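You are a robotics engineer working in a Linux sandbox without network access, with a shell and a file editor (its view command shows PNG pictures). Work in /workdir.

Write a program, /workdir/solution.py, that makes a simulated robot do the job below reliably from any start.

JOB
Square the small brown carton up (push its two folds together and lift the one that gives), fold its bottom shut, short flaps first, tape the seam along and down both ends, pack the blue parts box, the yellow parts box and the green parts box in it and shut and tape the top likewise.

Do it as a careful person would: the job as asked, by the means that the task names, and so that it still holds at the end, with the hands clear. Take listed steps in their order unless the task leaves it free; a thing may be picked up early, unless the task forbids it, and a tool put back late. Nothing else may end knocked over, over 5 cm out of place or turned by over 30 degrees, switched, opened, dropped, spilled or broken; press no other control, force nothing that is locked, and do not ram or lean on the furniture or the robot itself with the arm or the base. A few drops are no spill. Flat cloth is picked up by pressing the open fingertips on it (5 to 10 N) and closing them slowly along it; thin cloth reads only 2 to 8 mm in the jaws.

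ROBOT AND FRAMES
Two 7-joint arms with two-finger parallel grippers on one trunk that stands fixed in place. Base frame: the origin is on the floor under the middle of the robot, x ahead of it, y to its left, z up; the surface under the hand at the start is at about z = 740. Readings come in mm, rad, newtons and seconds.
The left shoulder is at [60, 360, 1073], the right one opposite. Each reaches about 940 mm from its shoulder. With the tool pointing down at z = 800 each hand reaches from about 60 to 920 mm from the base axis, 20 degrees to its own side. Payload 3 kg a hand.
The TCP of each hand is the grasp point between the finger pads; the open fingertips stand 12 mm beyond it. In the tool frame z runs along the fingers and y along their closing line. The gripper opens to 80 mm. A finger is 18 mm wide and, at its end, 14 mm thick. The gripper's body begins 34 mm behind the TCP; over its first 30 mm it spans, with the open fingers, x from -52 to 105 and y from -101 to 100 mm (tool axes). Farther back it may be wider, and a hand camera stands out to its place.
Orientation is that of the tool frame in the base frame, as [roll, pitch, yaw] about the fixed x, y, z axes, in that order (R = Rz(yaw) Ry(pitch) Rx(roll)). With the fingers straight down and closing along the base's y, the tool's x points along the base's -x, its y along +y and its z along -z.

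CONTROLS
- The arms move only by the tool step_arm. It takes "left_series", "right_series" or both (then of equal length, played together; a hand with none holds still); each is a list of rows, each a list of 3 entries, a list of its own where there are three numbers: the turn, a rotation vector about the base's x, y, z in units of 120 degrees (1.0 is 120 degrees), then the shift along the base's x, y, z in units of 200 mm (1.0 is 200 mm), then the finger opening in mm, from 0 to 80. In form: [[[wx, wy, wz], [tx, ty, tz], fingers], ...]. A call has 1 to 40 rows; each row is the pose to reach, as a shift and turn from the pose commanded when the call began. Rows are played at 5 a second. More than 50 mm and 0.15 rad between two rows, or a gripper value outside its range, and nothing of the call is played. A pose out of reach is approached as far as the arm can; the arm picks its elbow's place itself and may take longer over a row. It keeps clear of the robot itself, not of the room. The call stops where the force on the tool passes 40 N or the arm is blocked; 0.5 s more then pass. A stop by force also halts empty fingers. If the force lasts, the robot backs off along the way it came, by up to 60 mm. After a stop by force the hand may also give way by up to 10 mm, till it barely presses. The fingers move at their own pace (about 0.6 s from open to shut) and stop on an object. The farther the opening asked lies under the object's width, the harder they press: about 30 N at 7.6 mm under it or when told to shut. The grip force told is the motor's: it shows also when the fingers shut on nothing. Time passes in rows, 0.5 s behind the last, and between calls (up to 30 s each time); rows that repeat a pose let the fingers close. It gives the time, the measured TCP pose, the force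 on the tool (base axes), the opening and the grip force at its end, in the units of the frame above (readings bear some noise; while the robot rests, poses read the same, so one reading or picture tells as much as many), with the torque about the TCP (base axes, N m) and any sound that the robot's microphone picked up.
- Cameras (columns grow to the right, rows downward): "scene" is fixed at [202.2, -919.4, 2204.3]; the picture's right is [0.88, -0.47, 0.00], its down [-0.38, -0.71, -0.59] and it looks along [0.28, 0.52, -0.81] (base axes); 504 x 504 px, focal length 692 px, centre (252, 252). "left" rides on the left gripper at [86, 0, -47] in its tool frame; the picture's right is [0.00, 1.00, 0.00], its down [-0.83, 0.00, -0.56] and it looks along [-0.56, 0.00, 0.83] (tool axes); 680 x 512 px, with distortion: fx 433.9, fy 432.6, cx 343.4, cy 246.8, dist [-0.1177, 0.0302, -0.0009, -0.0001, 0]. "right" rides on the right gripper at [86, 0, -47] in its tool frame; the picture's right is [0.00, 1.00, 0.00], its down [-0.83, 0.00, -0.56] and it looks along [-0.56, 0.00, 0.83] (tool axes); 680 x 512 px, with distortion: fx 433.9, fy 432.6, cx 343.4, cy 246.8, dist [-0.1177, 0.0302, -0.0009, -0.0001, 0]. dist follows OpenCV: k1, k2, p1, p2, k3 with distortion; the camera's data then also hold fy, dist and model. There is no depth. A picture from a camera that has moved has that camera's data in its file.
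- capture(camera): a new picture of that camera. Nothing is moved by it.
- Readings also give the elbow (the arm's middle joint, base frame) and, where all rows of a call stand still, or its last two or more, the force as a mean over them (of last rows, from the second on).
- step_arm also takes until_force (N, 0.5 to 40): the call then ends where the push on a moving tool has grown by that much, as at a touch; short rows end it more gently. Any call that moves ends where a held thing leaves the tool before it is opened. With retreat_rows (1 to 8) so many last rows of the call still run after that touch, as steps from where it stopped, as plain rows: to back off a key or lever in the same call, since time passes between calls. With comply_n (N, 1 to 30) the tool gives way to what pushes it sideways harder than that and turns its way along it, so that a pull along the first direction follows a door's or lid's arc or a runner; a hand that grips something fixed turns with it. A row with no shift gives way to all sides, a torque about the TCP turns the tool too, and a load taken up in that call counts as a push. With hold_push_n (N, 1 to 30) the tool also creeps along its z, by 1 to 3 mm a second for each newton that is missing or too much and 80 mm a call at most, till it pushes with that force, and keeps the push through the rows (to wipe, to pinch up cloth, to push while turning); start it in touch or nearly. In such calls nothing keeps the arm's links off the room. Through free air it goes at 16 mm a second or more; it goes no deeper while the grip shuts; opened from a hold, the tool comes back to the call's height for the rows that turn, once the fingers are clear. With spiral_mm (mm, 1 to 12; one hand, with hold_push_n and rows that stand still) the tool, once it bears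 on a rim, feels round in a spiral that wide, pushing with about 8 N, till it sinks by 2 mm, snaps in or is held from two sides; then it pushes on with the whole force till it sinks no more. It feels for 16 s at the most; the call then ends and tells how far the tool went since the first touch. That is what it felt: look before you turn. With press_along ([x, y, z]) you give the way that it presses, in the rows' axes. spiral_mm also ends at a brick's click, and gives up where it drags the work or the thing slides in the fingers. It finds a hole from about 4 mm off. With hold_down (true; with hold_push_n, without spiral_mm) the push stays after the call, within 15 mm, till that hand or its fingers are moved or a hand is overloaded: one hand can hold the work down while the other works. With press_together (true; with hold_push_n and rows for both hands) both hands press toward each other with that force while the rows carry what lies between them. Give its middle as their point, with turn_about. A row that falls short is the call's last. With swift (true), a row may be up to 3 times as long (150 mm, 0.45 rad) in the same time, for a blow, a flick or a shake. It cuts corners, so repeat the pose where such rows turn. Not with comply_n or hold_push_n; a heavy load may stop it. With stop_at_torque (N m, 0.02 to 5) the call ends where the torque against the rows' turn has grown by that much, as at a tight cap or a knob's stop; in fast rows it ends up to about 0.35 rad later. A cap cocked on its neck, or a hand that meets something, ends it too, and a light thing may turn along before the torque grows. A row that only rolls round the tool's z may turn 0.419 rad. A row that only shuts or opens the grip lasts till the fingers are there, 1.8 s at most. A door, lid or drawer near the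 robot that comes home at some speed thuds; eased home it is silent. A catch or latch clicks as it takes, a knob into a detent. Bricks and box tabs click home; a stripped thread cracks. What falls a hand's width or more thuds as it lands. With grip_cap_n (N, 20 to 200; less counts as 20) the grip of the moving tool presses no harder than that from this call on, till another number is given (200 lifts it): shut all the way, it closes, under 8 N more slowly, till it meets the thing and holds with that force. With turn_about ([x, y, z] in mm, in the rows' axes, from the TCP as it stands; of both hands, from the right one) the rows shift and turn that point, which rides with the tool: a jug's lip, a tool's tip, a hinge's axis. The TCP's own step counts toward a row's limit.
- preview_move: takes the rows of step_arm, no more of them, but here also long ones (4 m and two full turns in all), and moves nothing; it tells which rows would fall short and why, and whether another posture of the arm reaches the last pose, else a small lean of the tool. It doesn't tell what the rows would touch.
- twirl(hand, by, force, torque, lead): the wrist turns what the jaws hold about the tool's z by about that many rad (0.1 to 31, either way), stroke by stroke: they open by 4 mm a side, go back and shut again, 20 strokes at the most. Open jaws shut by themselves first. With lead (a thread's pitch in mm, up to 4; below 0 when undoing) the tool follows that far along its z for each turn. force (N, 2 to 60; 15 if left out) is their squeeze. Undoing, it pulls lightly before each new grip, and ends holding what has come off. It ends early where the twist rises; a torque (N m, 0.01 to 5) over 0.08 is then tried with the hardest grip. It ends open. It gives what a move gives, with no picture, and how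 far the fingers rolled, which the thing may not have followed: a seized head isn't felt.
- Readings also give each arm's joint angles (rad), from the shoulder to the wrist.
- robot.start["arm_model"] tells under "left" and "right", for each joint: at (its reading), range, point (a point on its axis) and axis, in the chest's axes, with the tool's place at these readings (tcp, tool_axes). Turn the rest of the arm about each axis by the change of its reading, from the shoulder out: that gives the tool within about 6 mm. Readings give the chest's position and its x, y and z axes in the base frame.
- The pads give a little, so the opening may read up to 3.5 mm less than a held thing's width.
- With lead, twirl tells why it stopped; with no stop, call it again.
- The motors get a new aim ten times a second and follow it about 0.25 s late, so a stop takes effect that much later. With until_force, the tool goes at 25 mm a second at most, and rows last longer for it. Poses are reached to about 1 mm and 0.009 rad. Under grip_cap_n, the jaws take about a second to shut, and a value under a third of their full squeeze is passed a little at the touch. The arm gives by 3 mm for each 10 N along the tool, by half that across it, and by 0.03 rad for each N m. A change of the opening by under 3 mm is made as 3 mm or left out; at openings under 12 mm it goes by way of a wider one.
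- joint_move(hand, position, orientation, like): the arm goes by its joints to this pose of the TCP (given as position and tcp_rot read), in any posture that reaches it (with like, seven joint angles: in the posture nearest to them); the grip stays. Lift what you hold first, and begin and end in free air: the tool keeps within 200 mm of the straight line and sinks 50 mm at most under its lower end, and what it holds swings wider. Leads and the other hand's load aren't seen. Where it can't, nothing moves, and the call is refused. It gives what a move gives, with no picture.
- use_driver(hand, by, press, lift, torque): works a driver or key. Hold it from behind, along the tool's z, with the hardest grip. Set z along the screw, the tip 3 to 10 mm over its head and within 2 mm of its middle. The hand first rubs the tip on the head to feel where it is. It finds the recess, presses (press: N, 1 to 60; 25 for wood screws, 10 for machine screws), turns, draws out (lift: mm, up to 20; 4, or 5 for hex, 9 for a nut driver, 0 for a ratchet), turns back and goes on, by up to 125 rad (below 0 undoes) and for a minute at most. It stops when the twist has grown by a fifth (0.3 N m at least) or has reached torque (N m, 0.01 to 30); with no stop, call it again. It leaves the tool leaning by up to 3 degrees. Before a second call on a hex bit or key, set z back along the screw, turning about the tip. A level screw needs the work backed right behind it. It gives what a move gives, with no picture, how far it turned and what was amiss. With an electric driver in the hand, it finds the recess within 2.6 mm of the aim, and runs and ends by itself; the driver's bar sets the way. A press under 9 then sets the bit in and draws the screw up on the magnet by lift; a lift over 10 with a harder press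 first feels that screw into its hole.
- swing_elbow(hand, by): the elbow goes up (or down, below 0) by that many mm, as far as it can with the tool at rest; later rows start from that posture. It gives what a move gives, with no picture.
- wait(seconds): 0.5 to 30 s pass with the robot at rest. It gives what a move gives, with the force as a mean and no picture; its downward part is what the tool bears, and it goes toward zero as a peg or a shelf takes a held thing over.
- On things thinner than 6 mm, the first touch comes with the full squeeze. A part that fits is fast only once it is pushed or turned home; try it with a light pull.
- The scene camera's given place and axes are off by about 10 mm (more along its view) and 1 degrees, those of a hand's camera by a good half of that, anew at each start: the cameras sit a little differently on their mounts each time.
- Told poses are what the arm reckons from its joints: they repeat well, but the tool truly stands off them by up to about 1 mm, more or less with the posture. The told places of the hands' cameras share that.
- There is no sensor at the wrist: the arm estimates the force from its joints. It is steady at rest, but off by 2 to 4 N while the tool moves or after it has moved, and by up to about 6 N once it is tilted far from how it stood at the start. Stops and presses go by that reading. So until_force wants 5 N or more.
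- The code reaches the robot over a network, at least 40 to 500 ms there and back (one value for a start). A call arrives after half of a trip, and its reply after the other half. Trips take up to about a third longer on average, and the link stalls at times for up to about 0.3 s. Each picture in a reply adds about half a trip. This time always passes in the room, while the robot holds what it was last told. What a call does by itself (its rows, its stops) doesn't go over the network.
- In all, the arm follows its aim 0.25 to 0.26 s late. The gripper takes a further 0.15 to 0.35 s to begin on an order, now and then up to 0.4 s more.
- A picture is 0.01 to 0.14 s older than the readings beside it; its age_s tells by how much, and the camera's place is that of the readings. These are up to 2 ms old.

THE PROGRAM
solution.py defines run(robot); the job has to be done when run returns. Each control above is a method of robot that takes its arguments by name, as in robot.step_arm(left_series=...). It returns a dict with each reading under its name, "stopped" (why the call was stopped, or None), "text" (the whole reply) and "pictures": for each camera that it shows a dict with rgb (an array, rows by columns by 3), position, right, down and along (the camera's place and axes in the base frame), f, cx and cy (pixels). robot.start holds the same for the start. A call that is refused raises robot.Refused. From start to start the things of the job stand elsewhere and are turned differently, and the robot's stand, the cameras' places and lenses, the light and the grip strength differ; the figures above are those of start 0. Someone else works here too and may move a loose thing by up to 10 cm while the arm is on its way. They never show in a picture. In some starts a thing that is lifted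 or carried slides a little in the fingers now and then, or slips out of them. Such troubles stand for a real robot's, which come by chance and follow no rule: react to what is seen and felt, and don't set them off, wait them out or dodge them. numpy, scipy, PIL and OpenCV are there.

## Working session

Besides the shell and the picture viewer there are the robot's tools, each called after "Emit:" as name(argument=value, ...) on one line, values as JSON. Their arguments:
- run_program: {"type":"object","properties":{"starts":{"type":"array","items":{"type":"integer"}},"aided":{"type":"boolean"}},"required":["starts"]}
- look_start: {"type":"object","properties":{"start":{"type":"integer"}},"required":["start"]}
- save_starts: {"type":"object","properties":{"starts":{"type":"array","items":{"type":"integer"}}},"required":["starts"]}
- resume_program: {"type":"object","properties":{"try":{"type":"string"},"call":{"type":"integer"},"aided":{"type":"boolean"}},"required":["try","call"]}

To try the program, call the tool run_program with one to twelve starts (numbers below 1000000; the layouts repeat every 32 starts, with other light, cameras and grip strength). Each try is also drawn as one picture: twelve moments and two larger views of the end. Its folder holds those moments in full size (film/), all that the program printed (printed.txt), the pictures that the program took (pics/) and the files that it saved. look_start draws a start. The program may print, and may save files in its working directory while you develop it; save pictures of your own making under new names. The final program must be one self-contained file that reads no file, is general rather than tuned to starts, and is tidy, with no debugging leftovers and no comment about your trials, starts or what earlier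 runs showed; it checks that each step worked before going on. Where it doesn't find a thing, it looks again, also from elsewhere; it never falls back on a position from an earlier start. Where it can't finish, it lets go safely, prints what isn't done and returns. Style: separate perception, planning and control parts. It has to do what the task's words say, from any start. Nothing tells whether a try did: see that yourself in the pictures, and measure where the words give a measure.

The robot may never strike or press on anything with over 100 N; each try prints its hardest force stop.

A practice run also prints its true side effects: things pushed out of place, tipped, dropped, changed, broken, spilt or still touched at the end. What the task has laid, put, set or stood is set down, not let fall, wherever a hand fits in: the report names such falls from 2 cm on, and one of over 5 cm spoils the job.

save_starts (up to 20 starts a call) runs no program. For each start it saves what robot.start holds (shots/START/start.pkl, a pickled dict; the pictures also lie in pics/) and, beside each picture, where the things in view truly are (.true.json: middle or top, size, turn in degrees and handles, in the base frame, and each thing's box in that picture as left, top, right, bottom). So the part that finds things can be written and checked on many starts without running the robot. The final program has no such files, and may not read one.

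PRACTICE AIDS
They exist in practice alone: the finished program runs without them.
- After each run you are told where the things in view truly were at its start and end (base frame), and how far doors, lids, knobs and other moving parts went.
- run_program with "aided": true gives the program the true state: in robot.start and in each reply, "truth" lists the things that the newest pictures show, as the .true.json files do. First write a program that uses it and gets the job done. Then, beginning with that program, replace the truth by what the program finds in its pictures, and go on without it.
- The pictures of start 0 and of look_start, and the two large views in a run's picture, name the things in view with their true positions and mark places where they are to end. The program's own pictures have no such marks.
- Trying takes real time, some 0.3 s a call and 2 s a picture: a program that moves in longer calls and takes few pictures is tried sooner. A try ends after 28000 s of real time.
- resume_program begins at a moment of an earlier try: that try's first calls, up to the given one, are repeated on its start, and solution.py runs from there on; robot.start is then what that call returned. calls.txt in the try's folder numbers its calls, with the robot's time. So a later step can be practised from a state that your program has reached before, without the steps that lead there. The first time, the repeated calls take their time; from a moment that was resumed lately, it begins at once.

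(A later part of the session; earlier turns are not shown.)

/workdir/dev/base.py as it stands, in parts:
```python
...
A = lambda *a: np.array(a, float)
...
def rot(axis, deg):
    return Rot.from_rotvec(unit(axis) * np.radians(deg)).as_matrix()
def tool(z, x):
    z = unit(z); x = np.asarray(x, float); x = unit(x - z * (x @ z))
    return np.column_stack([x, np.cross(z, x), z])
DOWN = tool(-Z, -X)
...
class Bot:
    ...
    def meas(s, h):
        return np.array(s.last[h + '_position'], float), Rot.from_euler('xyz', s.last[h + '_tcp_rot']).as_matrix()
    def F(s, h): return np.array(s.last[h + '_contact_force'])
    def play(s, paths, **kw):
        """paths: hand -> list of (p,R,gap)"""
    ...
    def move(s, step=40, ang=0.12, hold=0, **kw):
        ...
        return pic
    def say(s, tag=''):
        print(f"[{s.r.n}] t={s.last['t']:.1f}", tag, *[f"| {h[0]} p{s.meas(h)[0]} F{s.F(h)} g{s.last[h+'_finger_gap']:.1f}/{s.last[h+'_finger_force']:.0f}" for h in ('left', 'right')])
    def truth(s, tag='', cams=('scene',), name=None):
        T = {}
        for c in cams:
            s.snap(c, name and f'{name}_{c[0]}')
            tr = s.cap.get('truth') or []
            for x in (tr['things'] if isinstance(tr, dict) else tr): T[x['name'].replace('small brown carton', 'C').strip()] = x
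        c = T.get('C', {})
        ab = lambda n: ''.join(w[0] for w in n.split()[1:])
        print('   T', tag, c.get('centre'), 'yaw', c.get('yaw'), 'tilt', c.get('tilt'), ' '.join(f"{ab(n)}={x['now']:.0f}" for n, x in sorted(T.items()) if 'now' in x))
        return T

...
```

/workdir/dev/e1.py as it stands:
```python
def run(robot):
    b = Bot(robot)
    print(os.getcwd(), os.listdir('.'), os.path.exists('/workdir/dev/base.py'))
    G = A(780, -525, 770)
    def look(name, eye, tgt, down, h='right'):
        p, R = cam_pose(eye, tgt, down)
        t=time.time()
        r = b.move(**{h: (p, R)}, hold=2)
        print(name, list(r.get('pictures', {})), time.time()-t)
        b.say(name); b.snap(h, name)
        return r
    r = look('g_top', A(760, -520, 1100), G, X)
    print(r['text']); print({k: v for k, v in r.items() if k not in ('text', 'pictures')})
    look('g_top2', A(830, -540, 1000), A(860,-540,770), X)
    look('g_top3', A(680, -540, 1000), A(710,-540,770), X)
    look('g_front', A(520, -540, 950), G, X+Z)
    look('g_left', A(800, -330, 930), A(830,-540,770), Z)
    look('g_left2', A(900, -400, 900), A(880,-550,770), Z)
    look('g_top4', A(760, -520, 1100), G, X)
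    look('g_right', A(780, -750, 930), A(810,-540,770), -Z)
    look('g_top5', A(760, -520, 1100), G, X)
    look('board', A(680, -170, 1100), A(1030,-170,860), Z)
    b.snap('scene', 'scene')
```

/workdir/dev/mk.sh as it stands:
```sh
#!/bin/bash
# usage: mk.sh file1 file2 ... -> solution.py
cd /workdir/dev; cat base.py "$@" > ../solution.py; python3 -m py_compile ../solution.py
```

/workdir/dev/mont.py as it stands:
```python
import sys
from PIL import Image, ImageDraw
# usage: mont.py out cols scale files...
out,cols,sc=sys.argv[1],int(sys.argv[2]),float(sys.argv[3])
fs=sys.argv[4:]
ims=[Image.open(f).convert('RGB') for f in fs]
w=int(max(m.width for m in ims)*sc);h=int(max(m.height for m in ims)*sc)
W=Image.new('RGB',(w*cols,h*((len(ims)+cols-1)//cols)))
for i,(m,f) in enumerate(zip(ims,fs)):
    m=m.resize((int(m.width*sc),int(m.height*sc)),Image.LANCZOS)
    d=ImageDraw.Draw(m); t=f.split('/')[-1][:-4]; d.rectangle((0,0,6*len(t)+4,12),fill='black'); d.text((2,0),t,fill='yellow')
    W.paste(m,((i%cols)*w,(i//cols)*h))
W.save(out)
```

Emit:
resume_program(try="020_start10", call=100, aided=true)

```text
start 10: the program ran to its end; ended at 164 s after 24 calls; force stops 0; side effects: none; picture: runs/023_start10/film.png
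truly, at the start (base frame, mm): small brown carton middle [730.0, -100.0, 742.0], turned -90.0 degrees; blue parts box middle [915.0, 106.0, 760.0], turned 109.0 degrees; small brown carton inside top [685.0, -100.0, 828.0], turned -90.0 degrees; yellow parts box middle [658.0, 217.0, 760.0], turned 137.0 degrees; green parts box middle [815.0, 119.0, 760.0], turned 89.0 degrees; small brown carton back bottom flap middle [636.0, -270.0, 752.0], turned to 0.0 degrees (shut 90.0, open 0.0); small brown carton right bottom flap middle [640.0, -305.0, 745.0], turned to -0.0 degrees (shut 90.0, open 0.0); small brown carton back wall middle [730.0, -270.0, 752.0], turned to 178.0 degrees (shut 90.0, open 0.0); small brown carton right wall middle [730.0, -305.0, 745.0], turned to 2.0 degrees (shut 90.0, open 0.0); small brown carton front bottom flap middle [636.0, -100.0, 742.0], turned to 0.0 degrees (shut 90.0, open 0.0); small brown carton left bottom flap middle [640.0, -65.0, 749.0], turned to 0.0 degrees (shut 90.0, open 0.0); red button middle [640.0, 380.0, 746.0], turned -90.0 degrees; small brown carton back top flap middle [824.0, -270.0, 752.0], turned to 0.0 degrees (shut 90.0, open 0.0); small brown carton right top flap middle [820.0, -305.0, 745.0], turned to -0.0 degrees (shut 90.0, open 0.0); cream shaft socket middle [633.0, 459.0, 750.0], turned -80.0 degrees; small brown carton left wall middle [730.0, -65.0, 749.0], turned to 2.0 degrees (shut 90.0, open 0.0)
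truly, at the end (base frame, mm): small brown carton middle [681.0, -116.0, 876.0], turned 0.0 degrees; blue parts box middle [915.0, 106.0, 760.0], turned 109.0 degrees; small brown carton inside top [681.0, -30.0, 921.0], turned 0.0 degrees; yellow parts box middle [658.0, 217.0, 760.0], turned 137.0 degrees; green parts box middle [815.0, 121.0, 760.0], turned 89.0 degrees; small brown carton back bottom flap middle [694.0, 57.0, 970.0], turned to -0.1 degrees (shut 90.0, open 0.0); small brown carton left bottom flap middle [600.0, -32.0, 949.0], turned to 52.8 degrees (shut 90.0, open 0.0); small brown carton right bottom flap middle [810.0, -30.0, 966.0], turned to -0.0 degrees (shut 90.0, open 0.0); small brown carton back wall middle [694.0, 57.0, 876.0], turned to 94.4 degrees (shut 90.0, open 0.0); small brown carton front bottom flap middle [681.0, -118.0, 970.0], turned to -2.2 degrees (shut 90.0, open 0.0); small brown carton right wall middle [810.0, -30.0, 876.0], turned to 85.6 degrees (shut 90.0, open 0.0); small brown carton left wall middle [566.0, -29.0, 876.0], turned to 85.6 degrees (shut 90.0, open 0.0); small brown carton back top flap middle [694.0, 57.0, 783.0], turned to -0.1 degrees (shut 90.0, open 0.0); small brown carton right top flap middle [810.0, -30.0, 787.0], turned to -0.0 degrees (shut 90.0, open 0.0); small brown carton left top flap middle [566.0, -29.0, 787.0], turned to 0.0 degrees (shut 90.0, open 0.0); small brown carton front top flap middle [681.0, -116.0, 783.0], turned to 1.2 degrees (shut 90.0, open 0.0)
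truly, parts that move: small brown carton back bottom flap turns from 90 (shut) to 0 (open) degrees: 0 at the start, -3.4 to 1.6 on the way, -0.1 at the end; small brown carton right bottom flap turns from 90 (shut) to 0 (open) degrees: -0 at the start, -0 to -0 on the way, -0 at the end; small brown carton back wall turns from 90 (shut) to 0 (open) degrees: 178 at the start, 92.9 to 178 on the way, 94.4 at the end; small brown carton right wall turns from 90 (shut) to 0 (open) degrees: 2 at the start, 2 to 87.1 on the way, 85.6 at the end; small brown carton front bottom flap turns from 90 (shut) to 0 (open) degrees: 0 at the start, -2.2 to 0 on the way, -2.2 at the end; small brown carton left bottom flap turns from 90 (shut) to 0 (open) degrees: 0 at the start, 0 to 52.9 on the way, 52.8 at the end; small brown carton back top flap turns from 90 (shut) to 0 (open) degrees: 0 at the start, -0.2 to 0.2 on the way, -0.1 at the end; small brown carton right top flap turns from 90 (shut) to 0 (open) degrees: -0 at the start, -0 to -0 on the way, -0 at the end
[102] t=128.0 pre | l p[575.3 -59.7 915. ] F[ 1.3  2.9 -3.7] g40.0/0 | r p[ 520.1 -430.2 1000.4] F[-0.1  1.3 -0.5] g80.0/0
[0.625, 0.536, 0.22, 2.162, -2.491, 1.269, 1.208]
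[104] t=132.3 grip | l p[643.8 -72.9 915.6] F[ 0.1  3.1 -5. ] g3.2/28 | r p[ 520.1 -430.3 1000.3] F[ 0.2  1.4 -0.3] g80.0/0
[105] t=135.6 lift | l p[538.3  -7.9 986.6] F[ 0.4  2.1 -5. ] g3.2/28 | r p[ 520.1 -430.3 1000.3] F[ 0.1  1.1 -0.7] g80.0/0
[106] t=138.5 45 | l p[ 630.9  -25.8 1071.7] F[ 1.   0.5 -3.5] g3.2/27 | r p[ 520.1 -430.2 1000.4] F[-0.2  1.3 -0.9] g80.0/0
[0.384, 0.22, 0.199, 1.997, -1.079, 0.344, -0.271]
[107] t=142.4 90 | l p[ 734.1  -45.7 1043.7] F[ 1.8 -0.4 -1.6] g3.2/28 | r p[ 520.1 -430.4 1000.3] F[ 0.6  0.8 -1.1] g80.0/0
[0.529, 1.047, 0.049, 0.504, -0.049, 1.583, -1.215]
[108] t=148.1 yaw | l p[ 690.6   57.  1023.8] F[-0.6 -0.7 -0.8] g3.2/28 | r p[ 520.1 -430.3 1000.3] F[ 1.4 -0.1  0.5] g80.0/0
[0.649, 0.524, -0.257, 1.468, 0.141, 1.168, 0.367]
   T yaw [681.0, -114.0, 903.0] yaw 0.0 tilt 88 bbf=-2 btf=0 bw=94 fbf=-2 ftf=0 lbf=53 ltf=0 lw=86 rbf=-0 rtf=-0 rw=86
[110] t=150.6 880 | l p[689.8  57.  994. ] F[ 0.2 -0.3 -1.1] g3.2/28 | r p[ 520.1 -430.3 1000.3] F[ 1.4 -0.1  0.5] g80.0/0
   T 880 [681.0, -115.0, 876.0] yaw 0.0 tilt 89 bbf=-1 btf=0 bw=94 fbf=-2 ftf=0 lbf=53 ltf=0 lw=86 rbf=-0 rtf=-0 rw=86
[112] t=152.5 877 | l p[690.2  57.  991.7] F[0.1 0.8 0.4] g3.2/28 | r p[ 520.1 -430.2 1000.3] F[ 1.4 -0.1  0.5] g80.0/0
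   T 877 [682.0, -116.0, 876.0] yaw 0.0 tilt 90 bbf=-0 btf=0 bw=94 fbf=-2 ftf=0 lbf=53 ltf=0 lw=86 rbf=-0 rtf=-0 rw=86
[114] t=154.3 874 | l p[690.2  57.2 990.2] F[0.  0.3 3.7] g3.2/28 | r p[ 520.  -430.2 1000.4] F[ 1.4 -0.1  0.5] g80.0/0
   T 874 [682.0, -116.0, 876.0] yaw 0.0 tilt 90 bbf=-0 btf=0 bw=94 fbf=-2 ftf=1 lbf=53 ltf=0 lw=86 rbf=-0 rtf=-0 rw=86
[116] t=156.2 871 | l p[690.2  57.  990.2] F[-1.4  0.6  8.9] g3.2/28 | r p[ 519.9 -430.2 1000.5] F[ 1.5 -0.1  0.5] g80.0/0
   T 871 [682.0, -117.0, 876.0] yaw 0.0 tilt 90 bbf=-0 btf=0 bw=94 fbf=-2 ftf=1 lbf=53 ltf=0 lw=86 rbf=-0 rtf=-0 rw=86
  off left [690.1  56.4 990.1] [690.  57. 982.]
[118] t=158.0 868 | l p[690.1  56.4 990.1] F[-2.4  0.8 13.7] g3.2/28 | r p[ 519.8 -430.3 1000.5] F[1.4 0.  0.5] g80.0/0
   T 868 [682.0, -117.0, 876.0] yaw 0.0 tilt 90 bbf=-0 btf=-0 bw=94 fbf=-2 ftf=1 lbf=53 ltf=0 lw=86 rbf=-0 rtf=-0 rw=86
   T stand [681.0, -116.0, 876.0] yaw 0.0 tilt 90 bbf=-0 btf=-0 bw=94 fbf=-2 ftf=1 lbf=53 ltf=0 lw=86 rbf=-0 rtf=-0 rw=86
```

```bash
cd /workdir/runs/023_start10; python3 /workdir/dev/mont.py /tmp/m.png 2 0.9 st_s.png st_l.png; tail -1 calls.txt
```

```text
124 163.7 s capture
```

View /tmp/m.png

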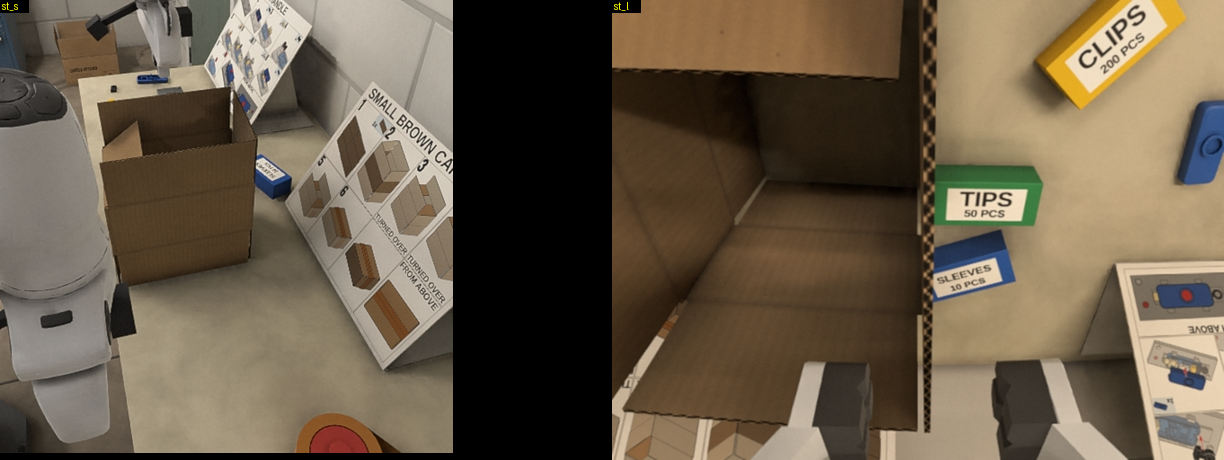

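```bash
cd /workdir/dev; cat > e6.py <<'E'
def run(robot):
    b = Bot(robot, 124)
    C = A(688, -30, 923)
    b.move(left=(A(560, 280, 1100), DOWN, 80))
    al = np.radians(10); s = -1     # s: side the hand leans to
    R = tool(A(0, -s * np.sin(al), -np.cos(al)), -s * Y)
    tip = A(-9, 0, 12)
    def at(P, gap=0): return (P - R @ tip, R, gap)
    def arc(e, psi, comp):
        a = np.radians(psi)
        if psi <= 90: q = (85 - comp) * A(-e * np.sin(a), 0, np.cos(a)) + A(0, 0, 1.7 * np.sin(a))
        else: q = 71 * A(-e * np.sin(a), 0, np.cos(a)) + A(-e * 14, 0, 1.7)
        return at(C + A(e * 122, s * 22, 0) + q)
    b.move(right=[(A(560, -300, 1080), R, 0), arc(1, 0, -25)], hold=1); b.say('above'); print(b.last['right_joint angles'])
    if b.last['stopped']: return
    b.move(right=arc(1, 0, 4), step=8, hold=3); b.say('press'); b.truth('press')
    prev = 0
    for psi in (10, 20, 35, 50, 70, 90, 100, 110, 120, 60, 30):
        b.play({'right': [arc(1, t, np.interp(t, [0, 15, 40, 60], [4, 4, 1, 0])) for t in np.linspace(prev, psi, 4)[1:]] + [arc(1, psi, np.interp(psi, [0, 15, 40, 60], [4, 4, 1, 0]))] * 2}); prev = psi; b.say(psi)
        b.truth(psi, ('scene', 'right'), f'f{psi}')
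        if b.last['stopped']: break
E
./mk.sh e6.py
```

```text
(no output)
```

Emit:
resume_program(try="023_start10", call=124, aided=true)

```text
start 10: the program ran to its end; ended at 172 s after 2 calls; force stops 0; side effects: none; picture: runs/024_start10/film.png
truly, at the start (base frame, mm): small brown carton middle [730.0, -100.0, 742.0], turned -90.0 degrees; blue parts box middle [915.0, 106.0, 760.0], turned 109.0 degrees; small brown carton inside top [685.0, -100.0, 828.0], turned -90.0 degrees; yellow parts box middle [658.0, 217.0, 760.0], turned 137.0 degrees; green parts box middle [815.0, 119.0, 760.0], turned 89.0 degrees; small brown carton back bottom flap middle [636.0, -270.0, 752.0], turned to 0.0 degrees (shut 90.0, open 0.0); small brown carton right bottom flap middle [640.0, -305.0, 745.0], turned to -0.0 degrees (shut 90.0, open 0.0); small brown carton back wall middle [730.0, -270.0, 752.0], turned to 178.0 degrees (shut 90.0, open 0.0); small brown carton right wall middle [730.0, -305.0, 745.0], turned to 2.0 degrees (shut 90.0, open 0.0); small brown carton front bottom flap middle [636.0, -100.0, 742.0], turned to 0.0 degrees (shut 90.0, open 0.0); small brown carton left bottom flap middle [640.0, -65.0, 749.0], turned to 0.0 degrees (shut 90.0, open 0.0); red button middle [640.0, 380.0, 746.0], turned -90.0 degrees; small brown carton back top flap middle [824.0, -270.0, 752.0], turned to 0.0 degrees (shut 90.0, open 0.0); small brown carton right top flap middle [820.0, -305.0, 745.0], turned to -0.0 degrees (shut 90.0, open 0.0); cream shaft socket middle [633.0, 459.0, 750.0], turned -80.0 degrees; small brown carton left wall middle [730.0, -65.0, 749.0], turned to 2.0 degrees (shut 90.0, open 0.0)
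truly, at the end (base frame, mm): small brown carton middle [681.0, -116.0, 876.0], turned 0.0 degrees; blue parts box middle [915.0, 106.0, 760.0], turned 109.0 degrees; small brown carton inside top [681.0, -30.0, 921.0], turned 0.0 degrees; yellow parts box middle [658.0, 217.0, 760.0], turned 137.0 degrees; green parts box middle [815.0, 121.0, 760.0], turned 89.0 degrees; small brown carton right bottom flap middle [810.0, -30.0, 966.0], turned to -0.0 degrees (shut 90.0, open 0.0); small brown carton front bottom flap middle [681.0, -118.0, 970.0], turned to -2.2 degrees (shut 90.0, open 0.0); small brown carton back bottom flap middle [694.0, 57.0, 970.0], turned to -0.1 degrees (shut 90.0, open 0.0); small brown carton right wall middle [810.0, -30.0, 876.0], turned to 85.6 degrees (shut 90.0, open 0.0); small brown carton left bottom flap middle [600.0, -32.0, 949.0], turned to 52.8 degrees (shut 90.0, open 0.0); small brown carton back wall middle [694.0, 57.0, 876.0], turned to 94.4 degrees (shut 90.0, open 0.0); small brown carton right top flap middle [810.0, -30.0, 787.0], turned to -0.0 degrees (shut 90.0, open 0.0); small brown carton left wall middle [566.0, -29.0, 876.0], turned to 85.6 degrees (shut 90.0, open 0.0); small brown carton front top flap middle [681.0, -116.0, 783.0], turned to 1.2 degrees (shut 90.0, open 0.0); small brown carton back top flap middle [694.0, 57.0, 783.0], turned to -0.1 degrees (shut 90.0, open 0.0); leaflet middle [1024.0, -185.0, 873.0], turned -90.0 degrees
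truly, parts that move: small brown carton back bottom flap turns from 90 (shut) to 0 (open) degrees: 0 at the start, -3.4 to 1.6 on the way, -0.1 at the end; small brown carton right bottom flap turns from 90 (shut) to 0 (open) degrees: -0 at the start, -0 to -0 on the way, -0 at the end; small brown carton back wall turns from 90 (shut) to 0 (open) degrees: 178 at the start, 92.9 to 178 on the way, 94.4 at the end; small brown carton right wall turns from 90 (shut) to 0 (open) degrees: 2 at the start, 2 to 87.1 on the way, 85.6 at the end; small brown carton front bottom flap turns from 90 (shut) to 0 (open) degrees: 0 at the start, -2.2 to 0 on the way, -2.2 at the end; small brown carton left bottom flap turns from 90 (shut) to 0 (open) degrees: 0 at the start, 0 to 52.9 on the way, 52.8 at the end; small brown carton back top flap turns from 90 (shut) to 0 (open) degrees: 0 at the start, -0.2 to 0.2 on the way, -0.1 at the end; small brown carton right top flap turns from 90 (shut) to 0 (open) degrees: -0 at the start, -0 to -0 on the way, -0 at the end
  stopped: short ['right hand out of reach, approached as far as the arm can: row 23 (row 23: the arm is stretched; short
[126] t=171.7 above | l p[ 559.8  280.  1100. ] F[ 0.9 -0.2  0.2] g80.0/0 | r p[ 798.1  -56.4 1047.6] F[ 0.   0.7 -0.9] g0.0/22
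[0.223, 1.073, 0.417, 0.506, -0.199, 1.531, 1.991]
```

```bash
cd /workdir/dev; cat > flaps.py <<'E'
def leaned(al, roll=0):
    return rot(X, roll) @ rot(Y, al) @ DOWN      # al>0: wrist away from the robot, camera raised
def short_arc(C, e, psi, comp, R, c, gap=0):
    a = np.radians(psi)
    if psi <= 90: q = (85 - comp) * A(0, -e * np.sin(a), np.cos(a)) + A(0, 0, 1.7 * np.sin(a))
    else: q = 71 * A(0, -e * np.sin(a), np.cos(a)) + A(0, -e * 14, 1.7)
    return (C + A(c, e * 122, 0) + q - R @ A(-9, 0, 12), R, gap)
E
cat > e6.py <<'E'
def run(robot):
    b = Bot(robot, 107)
    G = tool(-Z, -X)
    def hand(C, F, gap, out=0): return (C + F @ A(0, 87, 114 + out), F @ G, gap)
    F2 = np.column_stack([-Y, X, Z])
    b.move(left=[hand(A(655, -60, 910), F2, 0), hand(A(655, -60, 877), F2, 0)], step=15, hold=2)
    b.move(left=hand(A(655, -60, 877), F2, 30), hold=4)
    b.move(left=[hand(A(655, -60, 877), F2, 30, 45), (A(620, 250, 1070), DOWN, 0)])
    T = b.truth('stand', ('scene', 'left'))
    C = (A(*T['C left wall']['centre']) + A(*T['C right wall']['centre'])) / 2 + A(0, 0, 47); print(C)
    R = leaned(10); comp = lambda t: np.interp(t, [0, 15, 40, 60], [4, 4, 1, 0])
    arc = lambda psi, cp: short_arc(C, -1, psi, cp, R, 22)
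    b.move(right=[(A(600, -300, 1060), R, 0), arc(0, -20)], hold=1); b.say('above'); print(b.last['right_joint angles'])
    if b.last['stopped']: return
    b.move(right=arc(0, 4), step=8, hold=3); b.say('press'); b.truth('press')
    prev = 0
    for psi in (10, 20, 35, 50, 70, 90, 100, 110, 120, 60, 30):
        b.play({'right': [arc(t, comp(t)) for t in np.linspace(prev, psi, 4)[1:]] + [arc(psi, comp(psi))] * 2}); prev = psi; b.say(psi)
        b.truth(psi, ('scene', 'right'), f'f{psi}')
        if b.last['stopped']: break
E
./mk.sh flaps.py e6.py
python3 - <<'E'
import re
s=open('/workdir/dev/base.py').read()
s=s.replace("""        print(f"[{s.r.n}] t={s.last['t']:.1f}", tag, *[f"| {h[0]} p{s.meas(h)[0]} F{s.F(h)} g{s.last[h+'_finger_gap']:.1f}/{s.last[h+'_finger_force']:.0f}" for h in ('left', 'right')])""","""        print(f"[{s.r.n}]", tag, *[f"| {h[0]} p{s.meas(h)[0]} F{s.F(h)} g{s.last[h+'_finger_gap']:.1f}" for h in ('left', 'right') if h[0] in who])""").replace("def say(s, tag=''):","def say(s, tag='', who='lr'):")
s=s.replace("""for n, x in sorted(T.items()) if 'now' in x))""","""for n, x in sorted(T.items()) if 'now' in x and abs(x['now']) > 0.5 and n not in ('C back wall', 'C left wall')))""")
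open('/workdir/dev/base.py','w').write(s)
E
sed -i "s/b.say(psi)/b.say(psi,'r')/" e6.py; ./mk.sh flaps.py e6.py
```

```text
(no output)
```

Emit:
resume_program(try="023_start10", call=107, aided=true)

```text
start 10: the program ran to its end; ended at 152 s after 6 calls; force stops 0; side effects: pc carton back bottom is still touched; picture: runs/025_start10/film.png
truly, at the start (base frame, mm): small brown carton middle [730.0, -100.0, 742.0], turned -90.0 degrees; blue parts box middle [915.0, 106.0, 760.0], turned 109.0 degrees; small brown carton inside top [685.0, -100.0, 828.0], turned -90.0 degrees; yellow parts box middle [658.0, 217.0, 760.0], turned 137.0 degrees; green parts box middle [815.0, 119.0, 760.0], turned 89.0 degrees; small brown carton back bottom flap middle [636.0, -270.0, 752.0], turned to 0.0 degrees (shut 90.0, open 0.0); small brown carton right bottom flap middle [640.0, -305.0, 745.0], turned to -0.0 degrees (shut 90.0, open 0.0); small brown carton back wall middle [730.0, -270.0, 752.0], turned to 178.0 degrees (shut 90.0, open 0.0); small brown carton right wall middle [730.0, -305.0, 745.0], turned to 2.0 degrees (shut 90.0, open 0.0); small brown carton front bottom flap middle [636.0, -100.0, 742.0], turned to 0.0 degrees (shut 90.0, open 0.0); small brown carton left bottom flap middle [640.0, -65.0, 749.0], turned to 0.0 degrees (shut 90.0, open 0.0); red button middle [640.0, 380.0, 746.0], turned -90.0 degrees; small brown carton back top flap middle [824.0, -270.0, 752.0], turned to 0.0 degrees (shut 90.0, open 0.0); small brown carton right top flap middle [820.0, -305.0, 745.0], turned to -0.0 degrees (shut 90.0, open 0.0); cream shaft socket middle [633.0, 459.0, 750.0], turned -80.0 degrees; small brown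 carton left wall middle [730.0, -65.0, 749.0], turned to 2.0 degrees (shut 90.0, open 0.0)
truly, at the end (base frame, mm): small brown carton middle [578.0, -26.0, 881.0], turned -96.0 degrees; blue parts box middle [915.0, 106.0, 760.0], turned 109.0 degrees; small brown carton inside top [666.0, -35.0, 923.0], turned -96.0 degrees; green parts box middle [815.0, 119.0, 760.0], turned 89.0 degrees; small brown carton back bottom flap middle [753.0, -56.0, 970.0], turned to -1.4 degrees (shut 90.0, open 0.0); small brown carton right bottom flap middle [654.0, -162.0, 969.0], turned to 0.0 degrees (shut 90.0, open 0.0); small brown carton left bottom flap middle [672.0, 46.0, 952.0], turned to 52.8 degrees (shut 90.0, open 0.0); small brown carton back wall middle [749.0, -55.0, 876.0], turned to 94.3 degrees (shut 90.0, open 0.0); small brown carton front bottom flap middle [579.0, -26.0, 975.0], turned to -2.1 degrees (shut 90.0, open 0.0); small brown carton right wall middle [652.0, -162.0, 879.0], turned to 85.7 degrees (shut 90.0, open 0.0); small brown carton left wall middle [676.0, 81.0, 879.0], turned to 85.7 degrees (shut 90.0, open 0.0); small brown carton back top flap middle [746.0, -55.0, 783.0], turned to 0.5 degrees (shut 90.0, open 0.0); small brown carton right top flap middle [649.0, -162.0, 789.0], turned to 0.1 degrees (shut 90.0, open 0.0); small brown carton left top flap middle [674.0, 81.0, 789.0], turned to -0.1 degrees (shut 90.0, open 0.0); small brown carton front top flap middle [577.0, -26.0, 787.0], turned to 1.2 degrees (shut 90.0, open 0.0); leaflet middle [1024.0, -185.0, 873.0], turned -90.0 degrees
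truly, parts that move: small brown carton back bottom flap turns from 90 (shut) to 0 (open) degrees: 0 at the start, -3.4 to 1.6 on the way, -1.4 at the end; small brown carton right bottom flap turns from 90 (shut) to 0 (open) degrees: -0 at the start, -0 to -0 on the way, 0 at the end; small brown carton back wall turns from 90 (shut) to 0 (open) degrees: 178 at the start, 92.9 to 178 on the way, 94.3 at the end; small brown carton right wall turns from 90 (shut) to 0 (open) degrees: 2 at the start, 2 to 87.1 on the way, 85.7 at the end; small brown carton front bottom flap turns from 90 (shut) to 0 (open) degrees: 0 at the start, -2.1 to 0 on the way, -2.1 at the end; small brown carton left bottom flap turns from 90 (shut) to 0 (open) degrees: 0 at the start, 0 to 52.9 on the way, 52.8 at the end; small brown carton back top flap turns from 90 (shut) to 0 (open) degrees: 0 at the start, 0 to 0.5 on the way, 0.5 at the end; small brown carton right top flap turns from 90 (shut) to 0 (open) degrees: -0 at the start, -0 to 0.1 on the way, 0.1 at the end
  stopped: short ['left hand out of reach, approached as far as the arm can: row 1 (row 1: the arm is stretched; short by
  stopped: short ['left hand out of reach, approached as far as the arm can: row 2 (row 2: the arm is stretched; short by
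  stopped: short ['left hand out of reach, approached as far as the arm can: row 1 (row 1: the arm is stretched; short by
   T stand [578.0, -26.0, 881.0] yaw -96.0 tilt 92 bbf=-1 fbf=-2 ftf=1 lbf=53 rw=86
[664.  -40.5 926. ]
  stopped: short ['right hand out of reach, approached as far as the arm can: row 9 (row 9: the arm would meet the other 
[113] above | l p[ 739.2  -52.8 1023.5] F[ 0.8  6.6 20.6] g30.4 | r p[ 670.1 -178.1 1046. ] F[-0.2  0.1 -0.4] g0.0
[2.525, -0.794, -1.89, 1.522, -0.653, 1.518, 0.681]
```

```bash
cd /workdir/dev; python3 - <<'E'
s=open('e6.py').read()
s=s.replace("Bot(robot, 107)","Bot(robot, 106)").replace("A(655, -60,","A(650, -10,").replace("b.move(left=[hand(A(650, -10, 910), F2, 0), hand(A(650, -10, 877), F2, 0)], step=15, hold=2)","b.move(left=[hand(A(650, -10, 925), F2 @ rot(X, 20), 0), hand(A(650, -10, 905), F2, 0), hand(A(650, -10, 877), F2, 0)], step=15, hold=2)\n    if b.last['stopped']: return").replace("F2, 30, 45)","F2, 30, 42)")
open('e6.py','w').write(s)
E
./mk.sh flaps.py e6.py
```

```text
(no output)
```

Emit:
resume_program(try="023_start10", call=106, aided=true)

```text
start 10: the program ran to its end; ended at 181 s after 41 calls; force stops 0; side effects: none; picture: runs/026_start10/film.png
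truly, at the start (base frame, mm): small brown carton middle [730.0, -100.0, 742.0], turned -90.0 degrees; blue parts box middle [915.0, 106.0, 760.0], turned 109.0 degrees; small brown carton inside top [685.0, -100.0, 828.0], turned -90.0 degrees; yellow parts box middle [658.0, 217.0, 760.0], turned 137.0 degrees; green parts box middle [815.0, 119.0, 760.0], turned 89.0 degrees; small brown carton back bottom flap middle [636.0, -270.0, 752.0], turned to 0.0 degrees (shut 90.0, open 0.0); small brown carton right bottom flap middle [640.0, -305.0, 745.0], turned to -0.0 degrees (shut 90.0, open 0.0); small brown carton back wall middle [730.0, -270.0, 752.0], turned to 178.0 degrees (shut 90.0, open 0.0); small brown carton right wall middle [730.0, -305.0, 745.0], turned to 2.0 degrees (shut 90.0, open 0.0); small brown carton front bottom flap middle [636.0, -100.0, 742.0], turned to 0.0 degrees (shut 90.0, open 0.0); small brown carton left bottom flap middle [640.0, -65.0, 749.0], turned to 0.0 degrees (shut 90.0, open 0.0); red button middle [640.0, 380.0, 746.0], turned -90.0 degrees; small brown carton back top flap middle [824.0, -270.0, 752.0], turned to 0.0 degrees (shut 90.0, open 0.0); small brown carton right top flap middle [820.0, -305.0, 745.0], turned to -0.0 degrees (shut 90.0, open 0.0); cream shaft socket middle [633.0, 459.0, 750.0], turned -80.0 degrees; small brown carton left wall middle [730.0, -65.0, 749.0], turned to 2.0 degrees (shut 90.0, open 0.0)
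truly, at the end (base frame, mm): small brown carton middle [564.0, -8.0, 876.0], turned -91.0 degrees; blue parts box middle [915.0, 106.0, 760.0], turned 109.0 degrees; small brown carton inside top [651.0, -9.0, 921.0], turned -91.0 degrees; yellow parts box middle [658.0, 217.0, 760.0], turned 137.0 degrees; green parts box middle [815.0, 119.0, 760.0], turned 89.0 degrees; small brown carton right bottom flap middle [651.0, -91.0, 921.0], turned to 92.4 degrees (shut 90.0, open 0.0); small brown carton back bottom flap middle [738.0, -18.0, 970.0], turned to -1.4 degrees (shut 90.0, open 0.0); small brown carton front bottom flap middle [563.0, -8.0, 970.0], turned to -1.3 degrees (shut 90.0, open 0.0); small brown carton right wall middle [648.0, -134.0, 876.0], turned to 87.7 degrees (shut 90.0, open 0.0); small brown carton back wall middle [737.0, -18.0, 876.0], turned to 92.3 degrees (shut 90.0, open 0.0); small brown carton left bottom flap middle [651.0, 74.0, 949.0], turned to 53.9 degrees (shut 90.0, open 0.0); small brown carton right top flap middle [648.0, -134.0, 787.0], turned to -0.0 degrees (shut 90.0, open 0.0); small brown carton left wall middle [653.0, 109.0, 876.0], turned to 87.7 degrees (shut 90.0, open 0.0); small brown carton back top flap middle [737.0, -18.0, 783.0], turned to 0.5 degrees (shut 90.0, open 0.0); small brown carton front top flap middle [564.0, -8.0, 783.0], turned to 0.8 degrees (shut 90.0, open 0.0); small brown carton left top flap middle [653.0, 109.0, 787.0], turned to 0.0 degrees (shut 90.0, open 0.0)
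truly, parts that move: small brown carton back bottom flap turns from 90 (shut) to 0 (open) degrees: 0 at the start, -2.7 to 1.6 on the way, -1.4 at the end; small brown carton right bottom flap turns from 90 (shut) to 0 (open) degrees: -0 at the start, -0 to 116.3 on the way, 92.4 at the end; small brown carton back wall turns from 90 (shut) to 0 (open) degrees: 178 at the start, 92.3 to 178 on the way, 92.3 at the end; small brown carton right wall turns from 90 (shut) to 0 (open) degrees: 2 at the start, 2 to 87.7 on the way, 87.7 at the end; small brown carton front bottom flap turns from 90 (shut) to 0 (open) degrees: 0 at the start, -1.6 to 0 on the way, -1.3 at the end; small brown carton left bottom flap turns from 90 (shut) to 0 (open) degrees: 0 at the start, 0 to 82.8 on the way, 53.9 at the end; small brown carton back top flap turns from 90 (shut) to 0 (open) degrees: 0 at the start, -1.3 to 0.5 on the way, 0.5 at the end; small brown carton right top flap turns from 90 (shut) to 0 (open) degrees: -0 at the start, -0 to -0 on the way, -0 at the end
   T stand [566.0, -2.0, 876.0] yaw -90.0 tilt 90 fbf=-2 ftf=1 lbf=53 rw=86
[652.5  -8.  923. ]
[112] above | l p[ 620.2  249.5 1070.2] F[ 1.7  0.4 -0.5] g0.0 | r p[ 666.9 -129.7 1041.6] F[ 0.8  1.2 -1. ] g0.0
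[0.003, 0.473, 0.429, 1.506, -0.129, 1.367, 0.445]
[113] press | l p[ 620.   249.4 1070.2] F[ 1.4  0.4 -0.8] g0.0 | r p[ 668.2 -129.3 1023.1] F[ 0.7 -0.6  7.6] g0.0
   T press [566.0, -2.0, 876.0] yaw -90.0 tilt 90 fbf=-2 lbf=53 rw=86
[115] 10 | r p[ 668.7 -116.  1021.8] F[ 0.4 -1.8  9.4] g0.0
   T 10 [565.0, -2.0, 876.0] yaw -90.0 tilt 90 fbf=-2 ftf=1 lbf=53 rbf=10 rw=86
[118] 20 | r p[ 669.  -101.8 1018.5] F[0.7 0.3 8.6] g0.0
   T 20 [565.0, -2.0, 876.0] yaw -90.0 tilt 90 fbf=-2 ftf=1 lbf=53 rbf=19 rw=86
[121] 35 | r p[ 668.5  -82.  1008.6] F[2.3 0.3 4.9] g0.0
   T 35 [563.0, -2.0, 876.0] yaw -90.0 tilt 90 btf=-1 fbf=-2 ftf=2 lbf=53 rbf=34 rw=86
[124] 50 | r p[668.  -64.9 994.3] F[1.3 0.7 3.3] g0.0
   T 50 [563.0, -2.0, 876.0] yaw -90.0 tilt 90 bbf=-1 btf=-1 fbf=-2 ftf=2 lbf=53 rbf=49 rw=86
[127] 70 | r p[668.1 -49.7 969.7] F[0.5 2.2 4.2] g0.0
   T 70 [564.0, -4.0, 876.0] yaw -90.0 tilt 90 bbf=-3 fbf=-1 ftf=1 lbf=53 rbf=69 rw=87
[130] 90 | r p[667.8 -45.  939.5] F[ 1.5 -0.2  3.7] g0.0
   T 90 [565.0, -6.0, 876.0] yaw -91.0 tilt 90 bbf=-2 fbf=-1 ftf=1 lbf=58 rbf=90 rw=88
[133] 100 | r p[668.3 -45.3 928.3] F[-0.3  0.9  3.2] g0.0
   T 100 [566.0, -6.0, 876.0] yaw -91.0 tilt 90 bbf=-2 fbf=-1 ftf=1 lbf=67 rbf=98 rw=88
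[136] 110 | r p[668.2 -48.1 915.7] F[1.5 2.  1.5] g0.0
   T 110 [565.0, -6.0, 876.0] yaw -91.0 tilt 90 bbf=-2 fbf=-1 ftf=1 lbf=76 rbf=108 rw=88
[139] 120 | r p[668.1 -53.  905.1] F[1.1 2.8 4.8] g0.0
   T 120 [566.0, -7.0, 876.0] yaw -91.0 tilt 90 bbf=-2 fbf=-1 ftf=1 lbf=83 rbf=116 rw=88
[142] 60 | r p[667.4 -56.8 980.1] F[0.6 1.1 0.2] g0.0
   T 60 [564.0, -8.0, 876.0] yaw -91.0 tilt 90 bbf=-1 fbf=-1 ftf=1 lbf=54 rbf=92 rw=88
[145] 30 | r p[ 667.3  -88.8 1009.2] F[ 0.7  2.  -0.3] g0.0
   T 30 [564.0, -8.0, 876.0] yaw -91.0 tilt 90 bbf=-1 fbf=-1 ftf=1 lbf=54 rbf=92 rw=88
```

```bash
cd /workdir/runs/026_start10; python3 /workdir/dev/mont.py /tmp/m.png 2 0.9 f120_s.png f120_r.png f30_s.png f30_r.png; tail -1 calls.txt
```

```text
147 180.9 s capture
```

View /tmp/m.png

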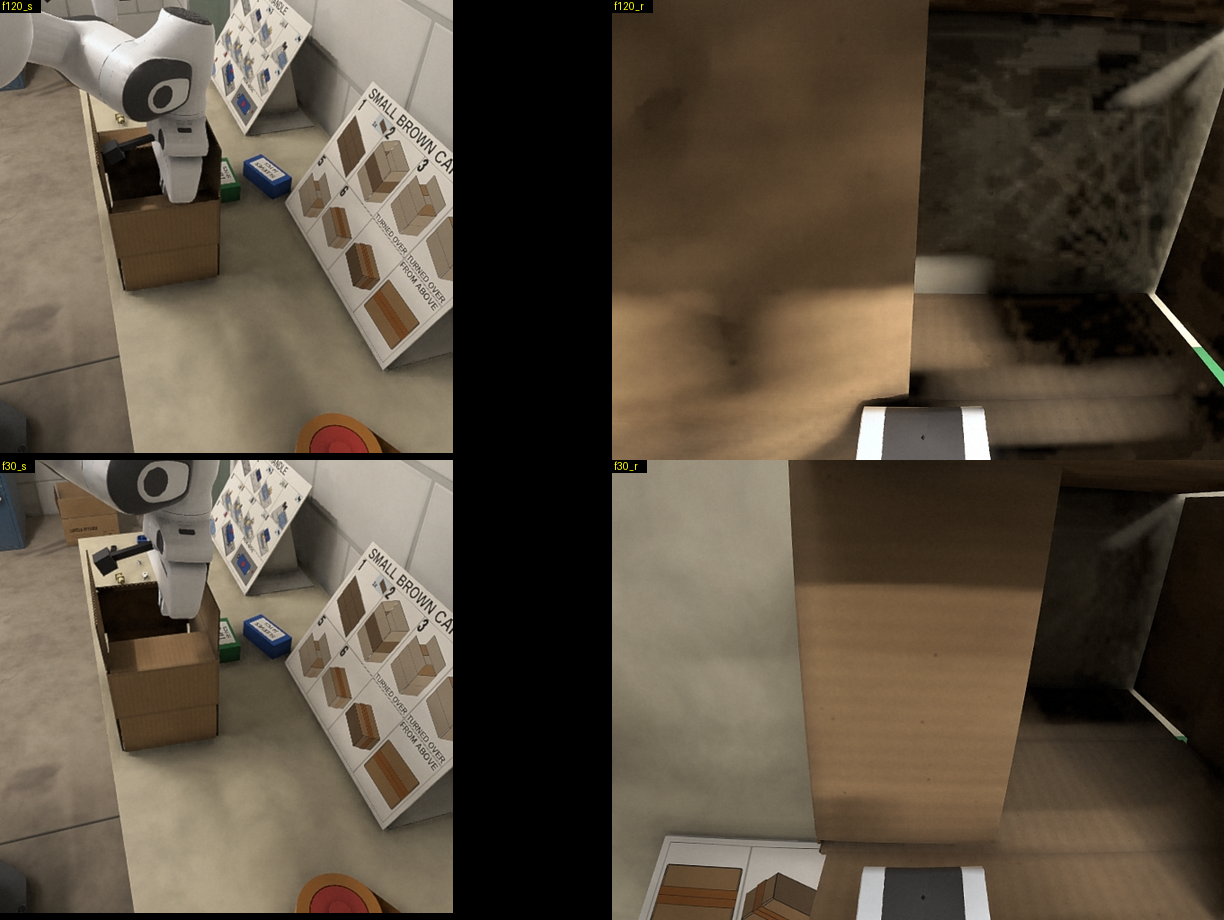

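```bash
cd /workdir/dev; sed -n '/^def run/,$p' ../runs/012_start10/solution.py | head -30; cat >> flaps.py <<'E'
def long_arc(C, e, psi, comp, R, u=0, gap=0):
    a = np.radians(psi)
    q = (85 - comp) * A(-e * np.sin(a), 0, np.cos(a)) + A(e * 4 * np.sin(a), 0, 1.7 * np.sin(a))
    return (C + A(e * 86.5, u, 4) + q - R @ A(0, 0, 12), R, gap)
E
cat > e6.py <<'E'
def run(robot):
    b = Bot(robot, 147)
    C = A(650.5, -13, 923)
    R = leaned(10); comp = lambda t: np.interp(t, [0, 15, 40, 60], [4, 4, 1, 0])
    arc = lambda psi, cp=0: short_arc(C, 1, psi, cp, R, 22)
    b.move(right=[(arc(53)[0] + 40 * Z, R, 0), arc(53)], hold=1)
    b.play({'right': [arc(t) for t in np.linspace(53, 120, 10)] + [arc(120)] * 2}); b.say('l', 'r'); b.truth(120)
    b.move(right=(arc(120)[0] + A(0, 0, 115),), step=12, hold=3); b.truth('off', ('scene', 'right'), 'a')
    for e in (-1, 1):
        arc = lambda psi, cp=0: long_arc(C, e, psi, cp, DOWN)
        b.move(right=[arc(0, -20)], hold=1)
        b.move(right=arc(0, 4), step=8, hold=3); b.say('press', 'r')
        prev = 0
        for psi in (20, 45, 80, 92):
            b.play({'right': [arc(t, comp(t)) for t in np.linspace(prev, psi, 6)[1:]] + [arc(psi, comp(psi))] * 2}); prev = psi; b.say(psi, 'r')
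            b.truth(psi)
            if b.last['stopped']: return
        b.move(right=[(arc(92)[0] + A(e * 20, 0, 50),), (arc(92)[0] + A(e * 20, 0, 110),)], step=12, hold=3); b.truth('off', ('scene', 'right'), f'b{e}')
E
./mk.sh flaps.py e6.py
```

```text
def run(robot):
    b = Bot(robot)
    Rg = rot(Z, 5); R = Rg @ DOWN
    P = A(662, -548, 769) + Rg @ A(45, 0, 0)
    b.move(right=(P + A(0, 0, 120), R, 60), left=cam_pose(A(560, 0, 1050), A(720, -270, 800), X+Z))
    b.move(right=(P, R, 60), hold=1)
    b.snap('right', 'g0')
    b.move(right=(P, R, 0), hold=5); b.say('grip')
    b.move(right=(P + A(0, 0, 30), R, 0), step=10, hold=3); b.say('lift'); print(b.last['right_moment'])
    b.truth('lift', ('right', 'scene'), 'g1'); print([x for x in b.cap['truth'] if 'tape' in x['name']])
    b.move(right=(A(640, -420, 920), R, 0), step=25, hold=3); b.say('lift'); print(b.last['right_moment'])
    b.snap('left', 'g2'); print([x for x in b.cap['truth'] if 'tape' in x['name']])
    R1 = rot(X, 90) @ DOWN
    b.move(right=(A(620, -280, 950), R1, 0), step=25, ang=.08, hold=3); b.say('upright'); print(b.last['right_moment'], b.last['right_joint angles'])
    b.snap('left', 'g3'); print([x for x in b.cap['truth'] if 'tape' in x['name']])
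    R2 = rot(Y, 60) @ R1
    b.move(right=(A(680, -280, 1000), R2, 0), step=25, ang=.08, hold=3); b.say('pitched'); print(b.last['right_moment'], b.last['right_joint angles'])
    b.snap('left', 'g4'); print([x for x in b.cap['truth'] if 'tape' in x['name']])
    b.snap('scene', 'g5')
```

Emit:
resume_program(try="026_start10", call=147, aided=true)

```text
start 10: the program ran to its end; ended at 200 s after 14 calls; force stops 1, the hardest at 45 N; side effects: pc carton front bottom is still touched; picture: runs/027_start10/film.png
truly, at the start (base frame, mm): small brown carton middle [730.0, -100.0, 742.0], turned -90.0 degrees; blue parts box middle [915.0, 106.0, 760.0], turned 109.0 degrees; small brown carton inside top [685.0, -100.0, 828.0], turned -90.0 degrees; yellow parts box middle [658.0, 217.0, 760.0], turned 137.0 degrees; green parts box middle [815.0, 119.0, 760.0], turned 89.0 degrees; small brown carton back bottom flap middle [636.0, -270.0, 752.0], turned to 0.0 degrees (shut 90.0, open 0.0); small brown carton right bottom flap middle [640.0, -305.0, 745.0], turned to -0.0 degrees (shut 90.0, open 0.0); small brown carton back wall middle [730.0, -270.0, 752.0], turned to 178.0 degrees (shut 90.0, open 0.0); small brown carton right wall middle [730.0, -305.0, 745.0], turned to 2.0 degrees (shut 90.0, open 0.0); small brown carton front bottom flap middle [636.0, -100.0, 742.0], turned to 0.0 degrees (shut 90.0, open 0.0); small brown carton left bottom flap middle [640.0, -65.0, 749.0], turned to 0.0 degrees (shut 90.0, open 0.0); red button middle [640.0, 380.0, 746.0], turned -90.0 degrees; small brown carton back top flap middle [824.0, -270.0, 752.0], turned to 0.0 degrees (shut 90.0, open 0.0); small brown carton right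 top flap middle [820.0, -305.0, 745.0], turned to -0.0 degrees (shut 90.0, open 0.0); cream shaft socket middle [633.0, 459.0, 750.0], turned -80.0 degrees; small brown carton left wall middle [730.0, -65.0, 749.0], turned to 2.0 degrees (shut 90.0, open 0.0)
truly, at the end (base frame, mm): small brown carton middle [618.0, 6.0, 876.0], turned -91.0 degrees; blue parts box middle [915.0, 106.0, 760.0], turned 109.0 degrees; yellow parts box middle [658.0, 217.0, 760.0], turned 137.0 degrees; small brown carton front bottom flap middle [620.0, 6.0, 970.0], turned to 1.9 degrees (shut 90.0, open 0.0); small brown carton right bottom flap middle [705.0, -81.0, 941.0], turned to 65.3 degrees (shut 90.0, open 0.0); small brown carton left bottom flap middle [705.0, 80.0, 925.0], turned to 87.4 degrees (shut 90.0, open 0.0); small brown carton back bottom flap middle [793.0, -3.0, 970.0], turned to -1.4 degrees (shut 90.0, open 0.0); small brown carton right wall middle [703.0, -120.0, 876.0], turned to 87.7 degrees (shut 90.0, open 0.0); small brown carton left wall middle [707.0, 123.0, 876.0], turned to 87.7 degrees (shut 90.0, open 0.0); small brown carton back wall middle [792.0, -3.0, 876.0], turned to 92.3 degrees (shut 90.0, open 0.0); small brown carton front top flap middle [612.0, 6.0, 782.0], turned to -8.2 degrees (shut 90.0, open 0.0); small brown carton right top flap middle [703.0, -121.0, 786.0], turned to -1.1 degrees (shut 90.0, open 0.0); small brown carton left top flap middle [707.0, 122.0, 786.0], turned to 1.3 degrees (shut 90.0, open 0.0); small brown carton back top flap middle [786.0, -3.0, 782.0], turned to 7.5 degrees (shut 90.0, open 0.0); blue upper shell middle [760.0, 360.0, 750.0], turned 5.0 degrees; cream shaft socket middle [633.0, 459.0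, 750.0], turned -80.0 degrees
truly, parts that move: small brown carton back bottom flap turns from 90 (shut) to 0 (open) degrees: 0 at the start, -2.7 to 0 on the way, -1.4 at the end; small brown carton right bottom flap turns from 90 (shut) to 0 (open) degrees: -0 at the start, -0 to 116.3 on the way, 65.3 at the end; small brown carton back wall turns from 90 (shut) to 0 (open) degrees: 178 at the start, 92.2 to 178 on the way, 92.3 at the end; small brown carton right wall turns from 90 (shut) to 0 (open) degrees: 2 at the start, 2 to 87.8 on the way, 87.7 at the end; small brown carton front bottom flap turns from 90 (shut) to 0 (open) degrees: 0 at the start, -1.6 to 11.1 on the way, 1.9 at the end; small brown carton left bottom flap turns from 90 (shut) to 0 (open) degrees: 0 at the start, 0 to 118.1 on the way, 87.4 at the end; small brown carton back top flap turns from 90 (shut) to 0 (open) degrees: 0 at the start, -1.3 to 18.6 on the way, 7.5 at the end; small brown carton right top flap turns from 90 (shut) to 0 (open) degrees: -0 at the start, -1.1 to -0 on the way, -1.1 at the end
[149] l | r p[666.7  33.3 904.6] F[-0.4 -0.1  4.8] g0.0
   T 120 [564.0, -4.0, 876.0] yaw -91.0 tilt 90 bbf=-1 btf=1 fbf=-1 ftf=1 lbf=118 rbf=83 rw=88
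   T off [568.0, 4.0, 876.0] yaw -92.0 tilt 90 bbf=-1 btf=1 fbf=-1 ftf=1 lbf=88 rbf=65 rw=88
  off right [ 565.6  -13.3 1025.8] [ 564.  -13. 1020.]
[155] press | r p[ 565.6  -13.3 1025.8] F[ 0.9 -1.9 10.7] g0.0
  off right [ 591.9  -14.  1024.2] [ 590.5  -13.  1016.3]
[156] 20 | r p[ 591.9  -14.  1024.2] F[-3.6 -3.2 13.5] g0.0
   T 20 [577.0, 3.0, 876.0] yaw -92.0 tilt 90 bbf=-1 btf=7 fbf=10 ftf=-5 lbf=88 rbf=65 rw=88
  off right [ 619.1  -10.5 1020.2] [620.7 -13.  999.8]
[158] 45 | r p[ 619.1  -10.5 1020.2] F[-11.7  -3.7  36. ] g0.0
   T 45 [603.0, 7.0, 873.0] yaw -91.0 tilt 90 bbf=-1 btf=19 fbf=11 ftf=-18 lbf=88 rbf=66 rtf=-1 rw=88
  extra ['stops so far: 1, the hardest at 45 N']
  stopped: stopped in row 2 (right hand): the force on the tool passed its limit at 45 N (the readings are from after the
[160] 80 | r p[ 622.8   -8.7 1025.2] F[0.5 1.4 9.3] g9.6
   T 80 [618.0, 6.0, 876.0] yaw -91.0 tilt 90 bbf=-1 btf=8 fbf=2 ftf=-8 lbf=87 rbf=65 rtf=-1 rw=88
```

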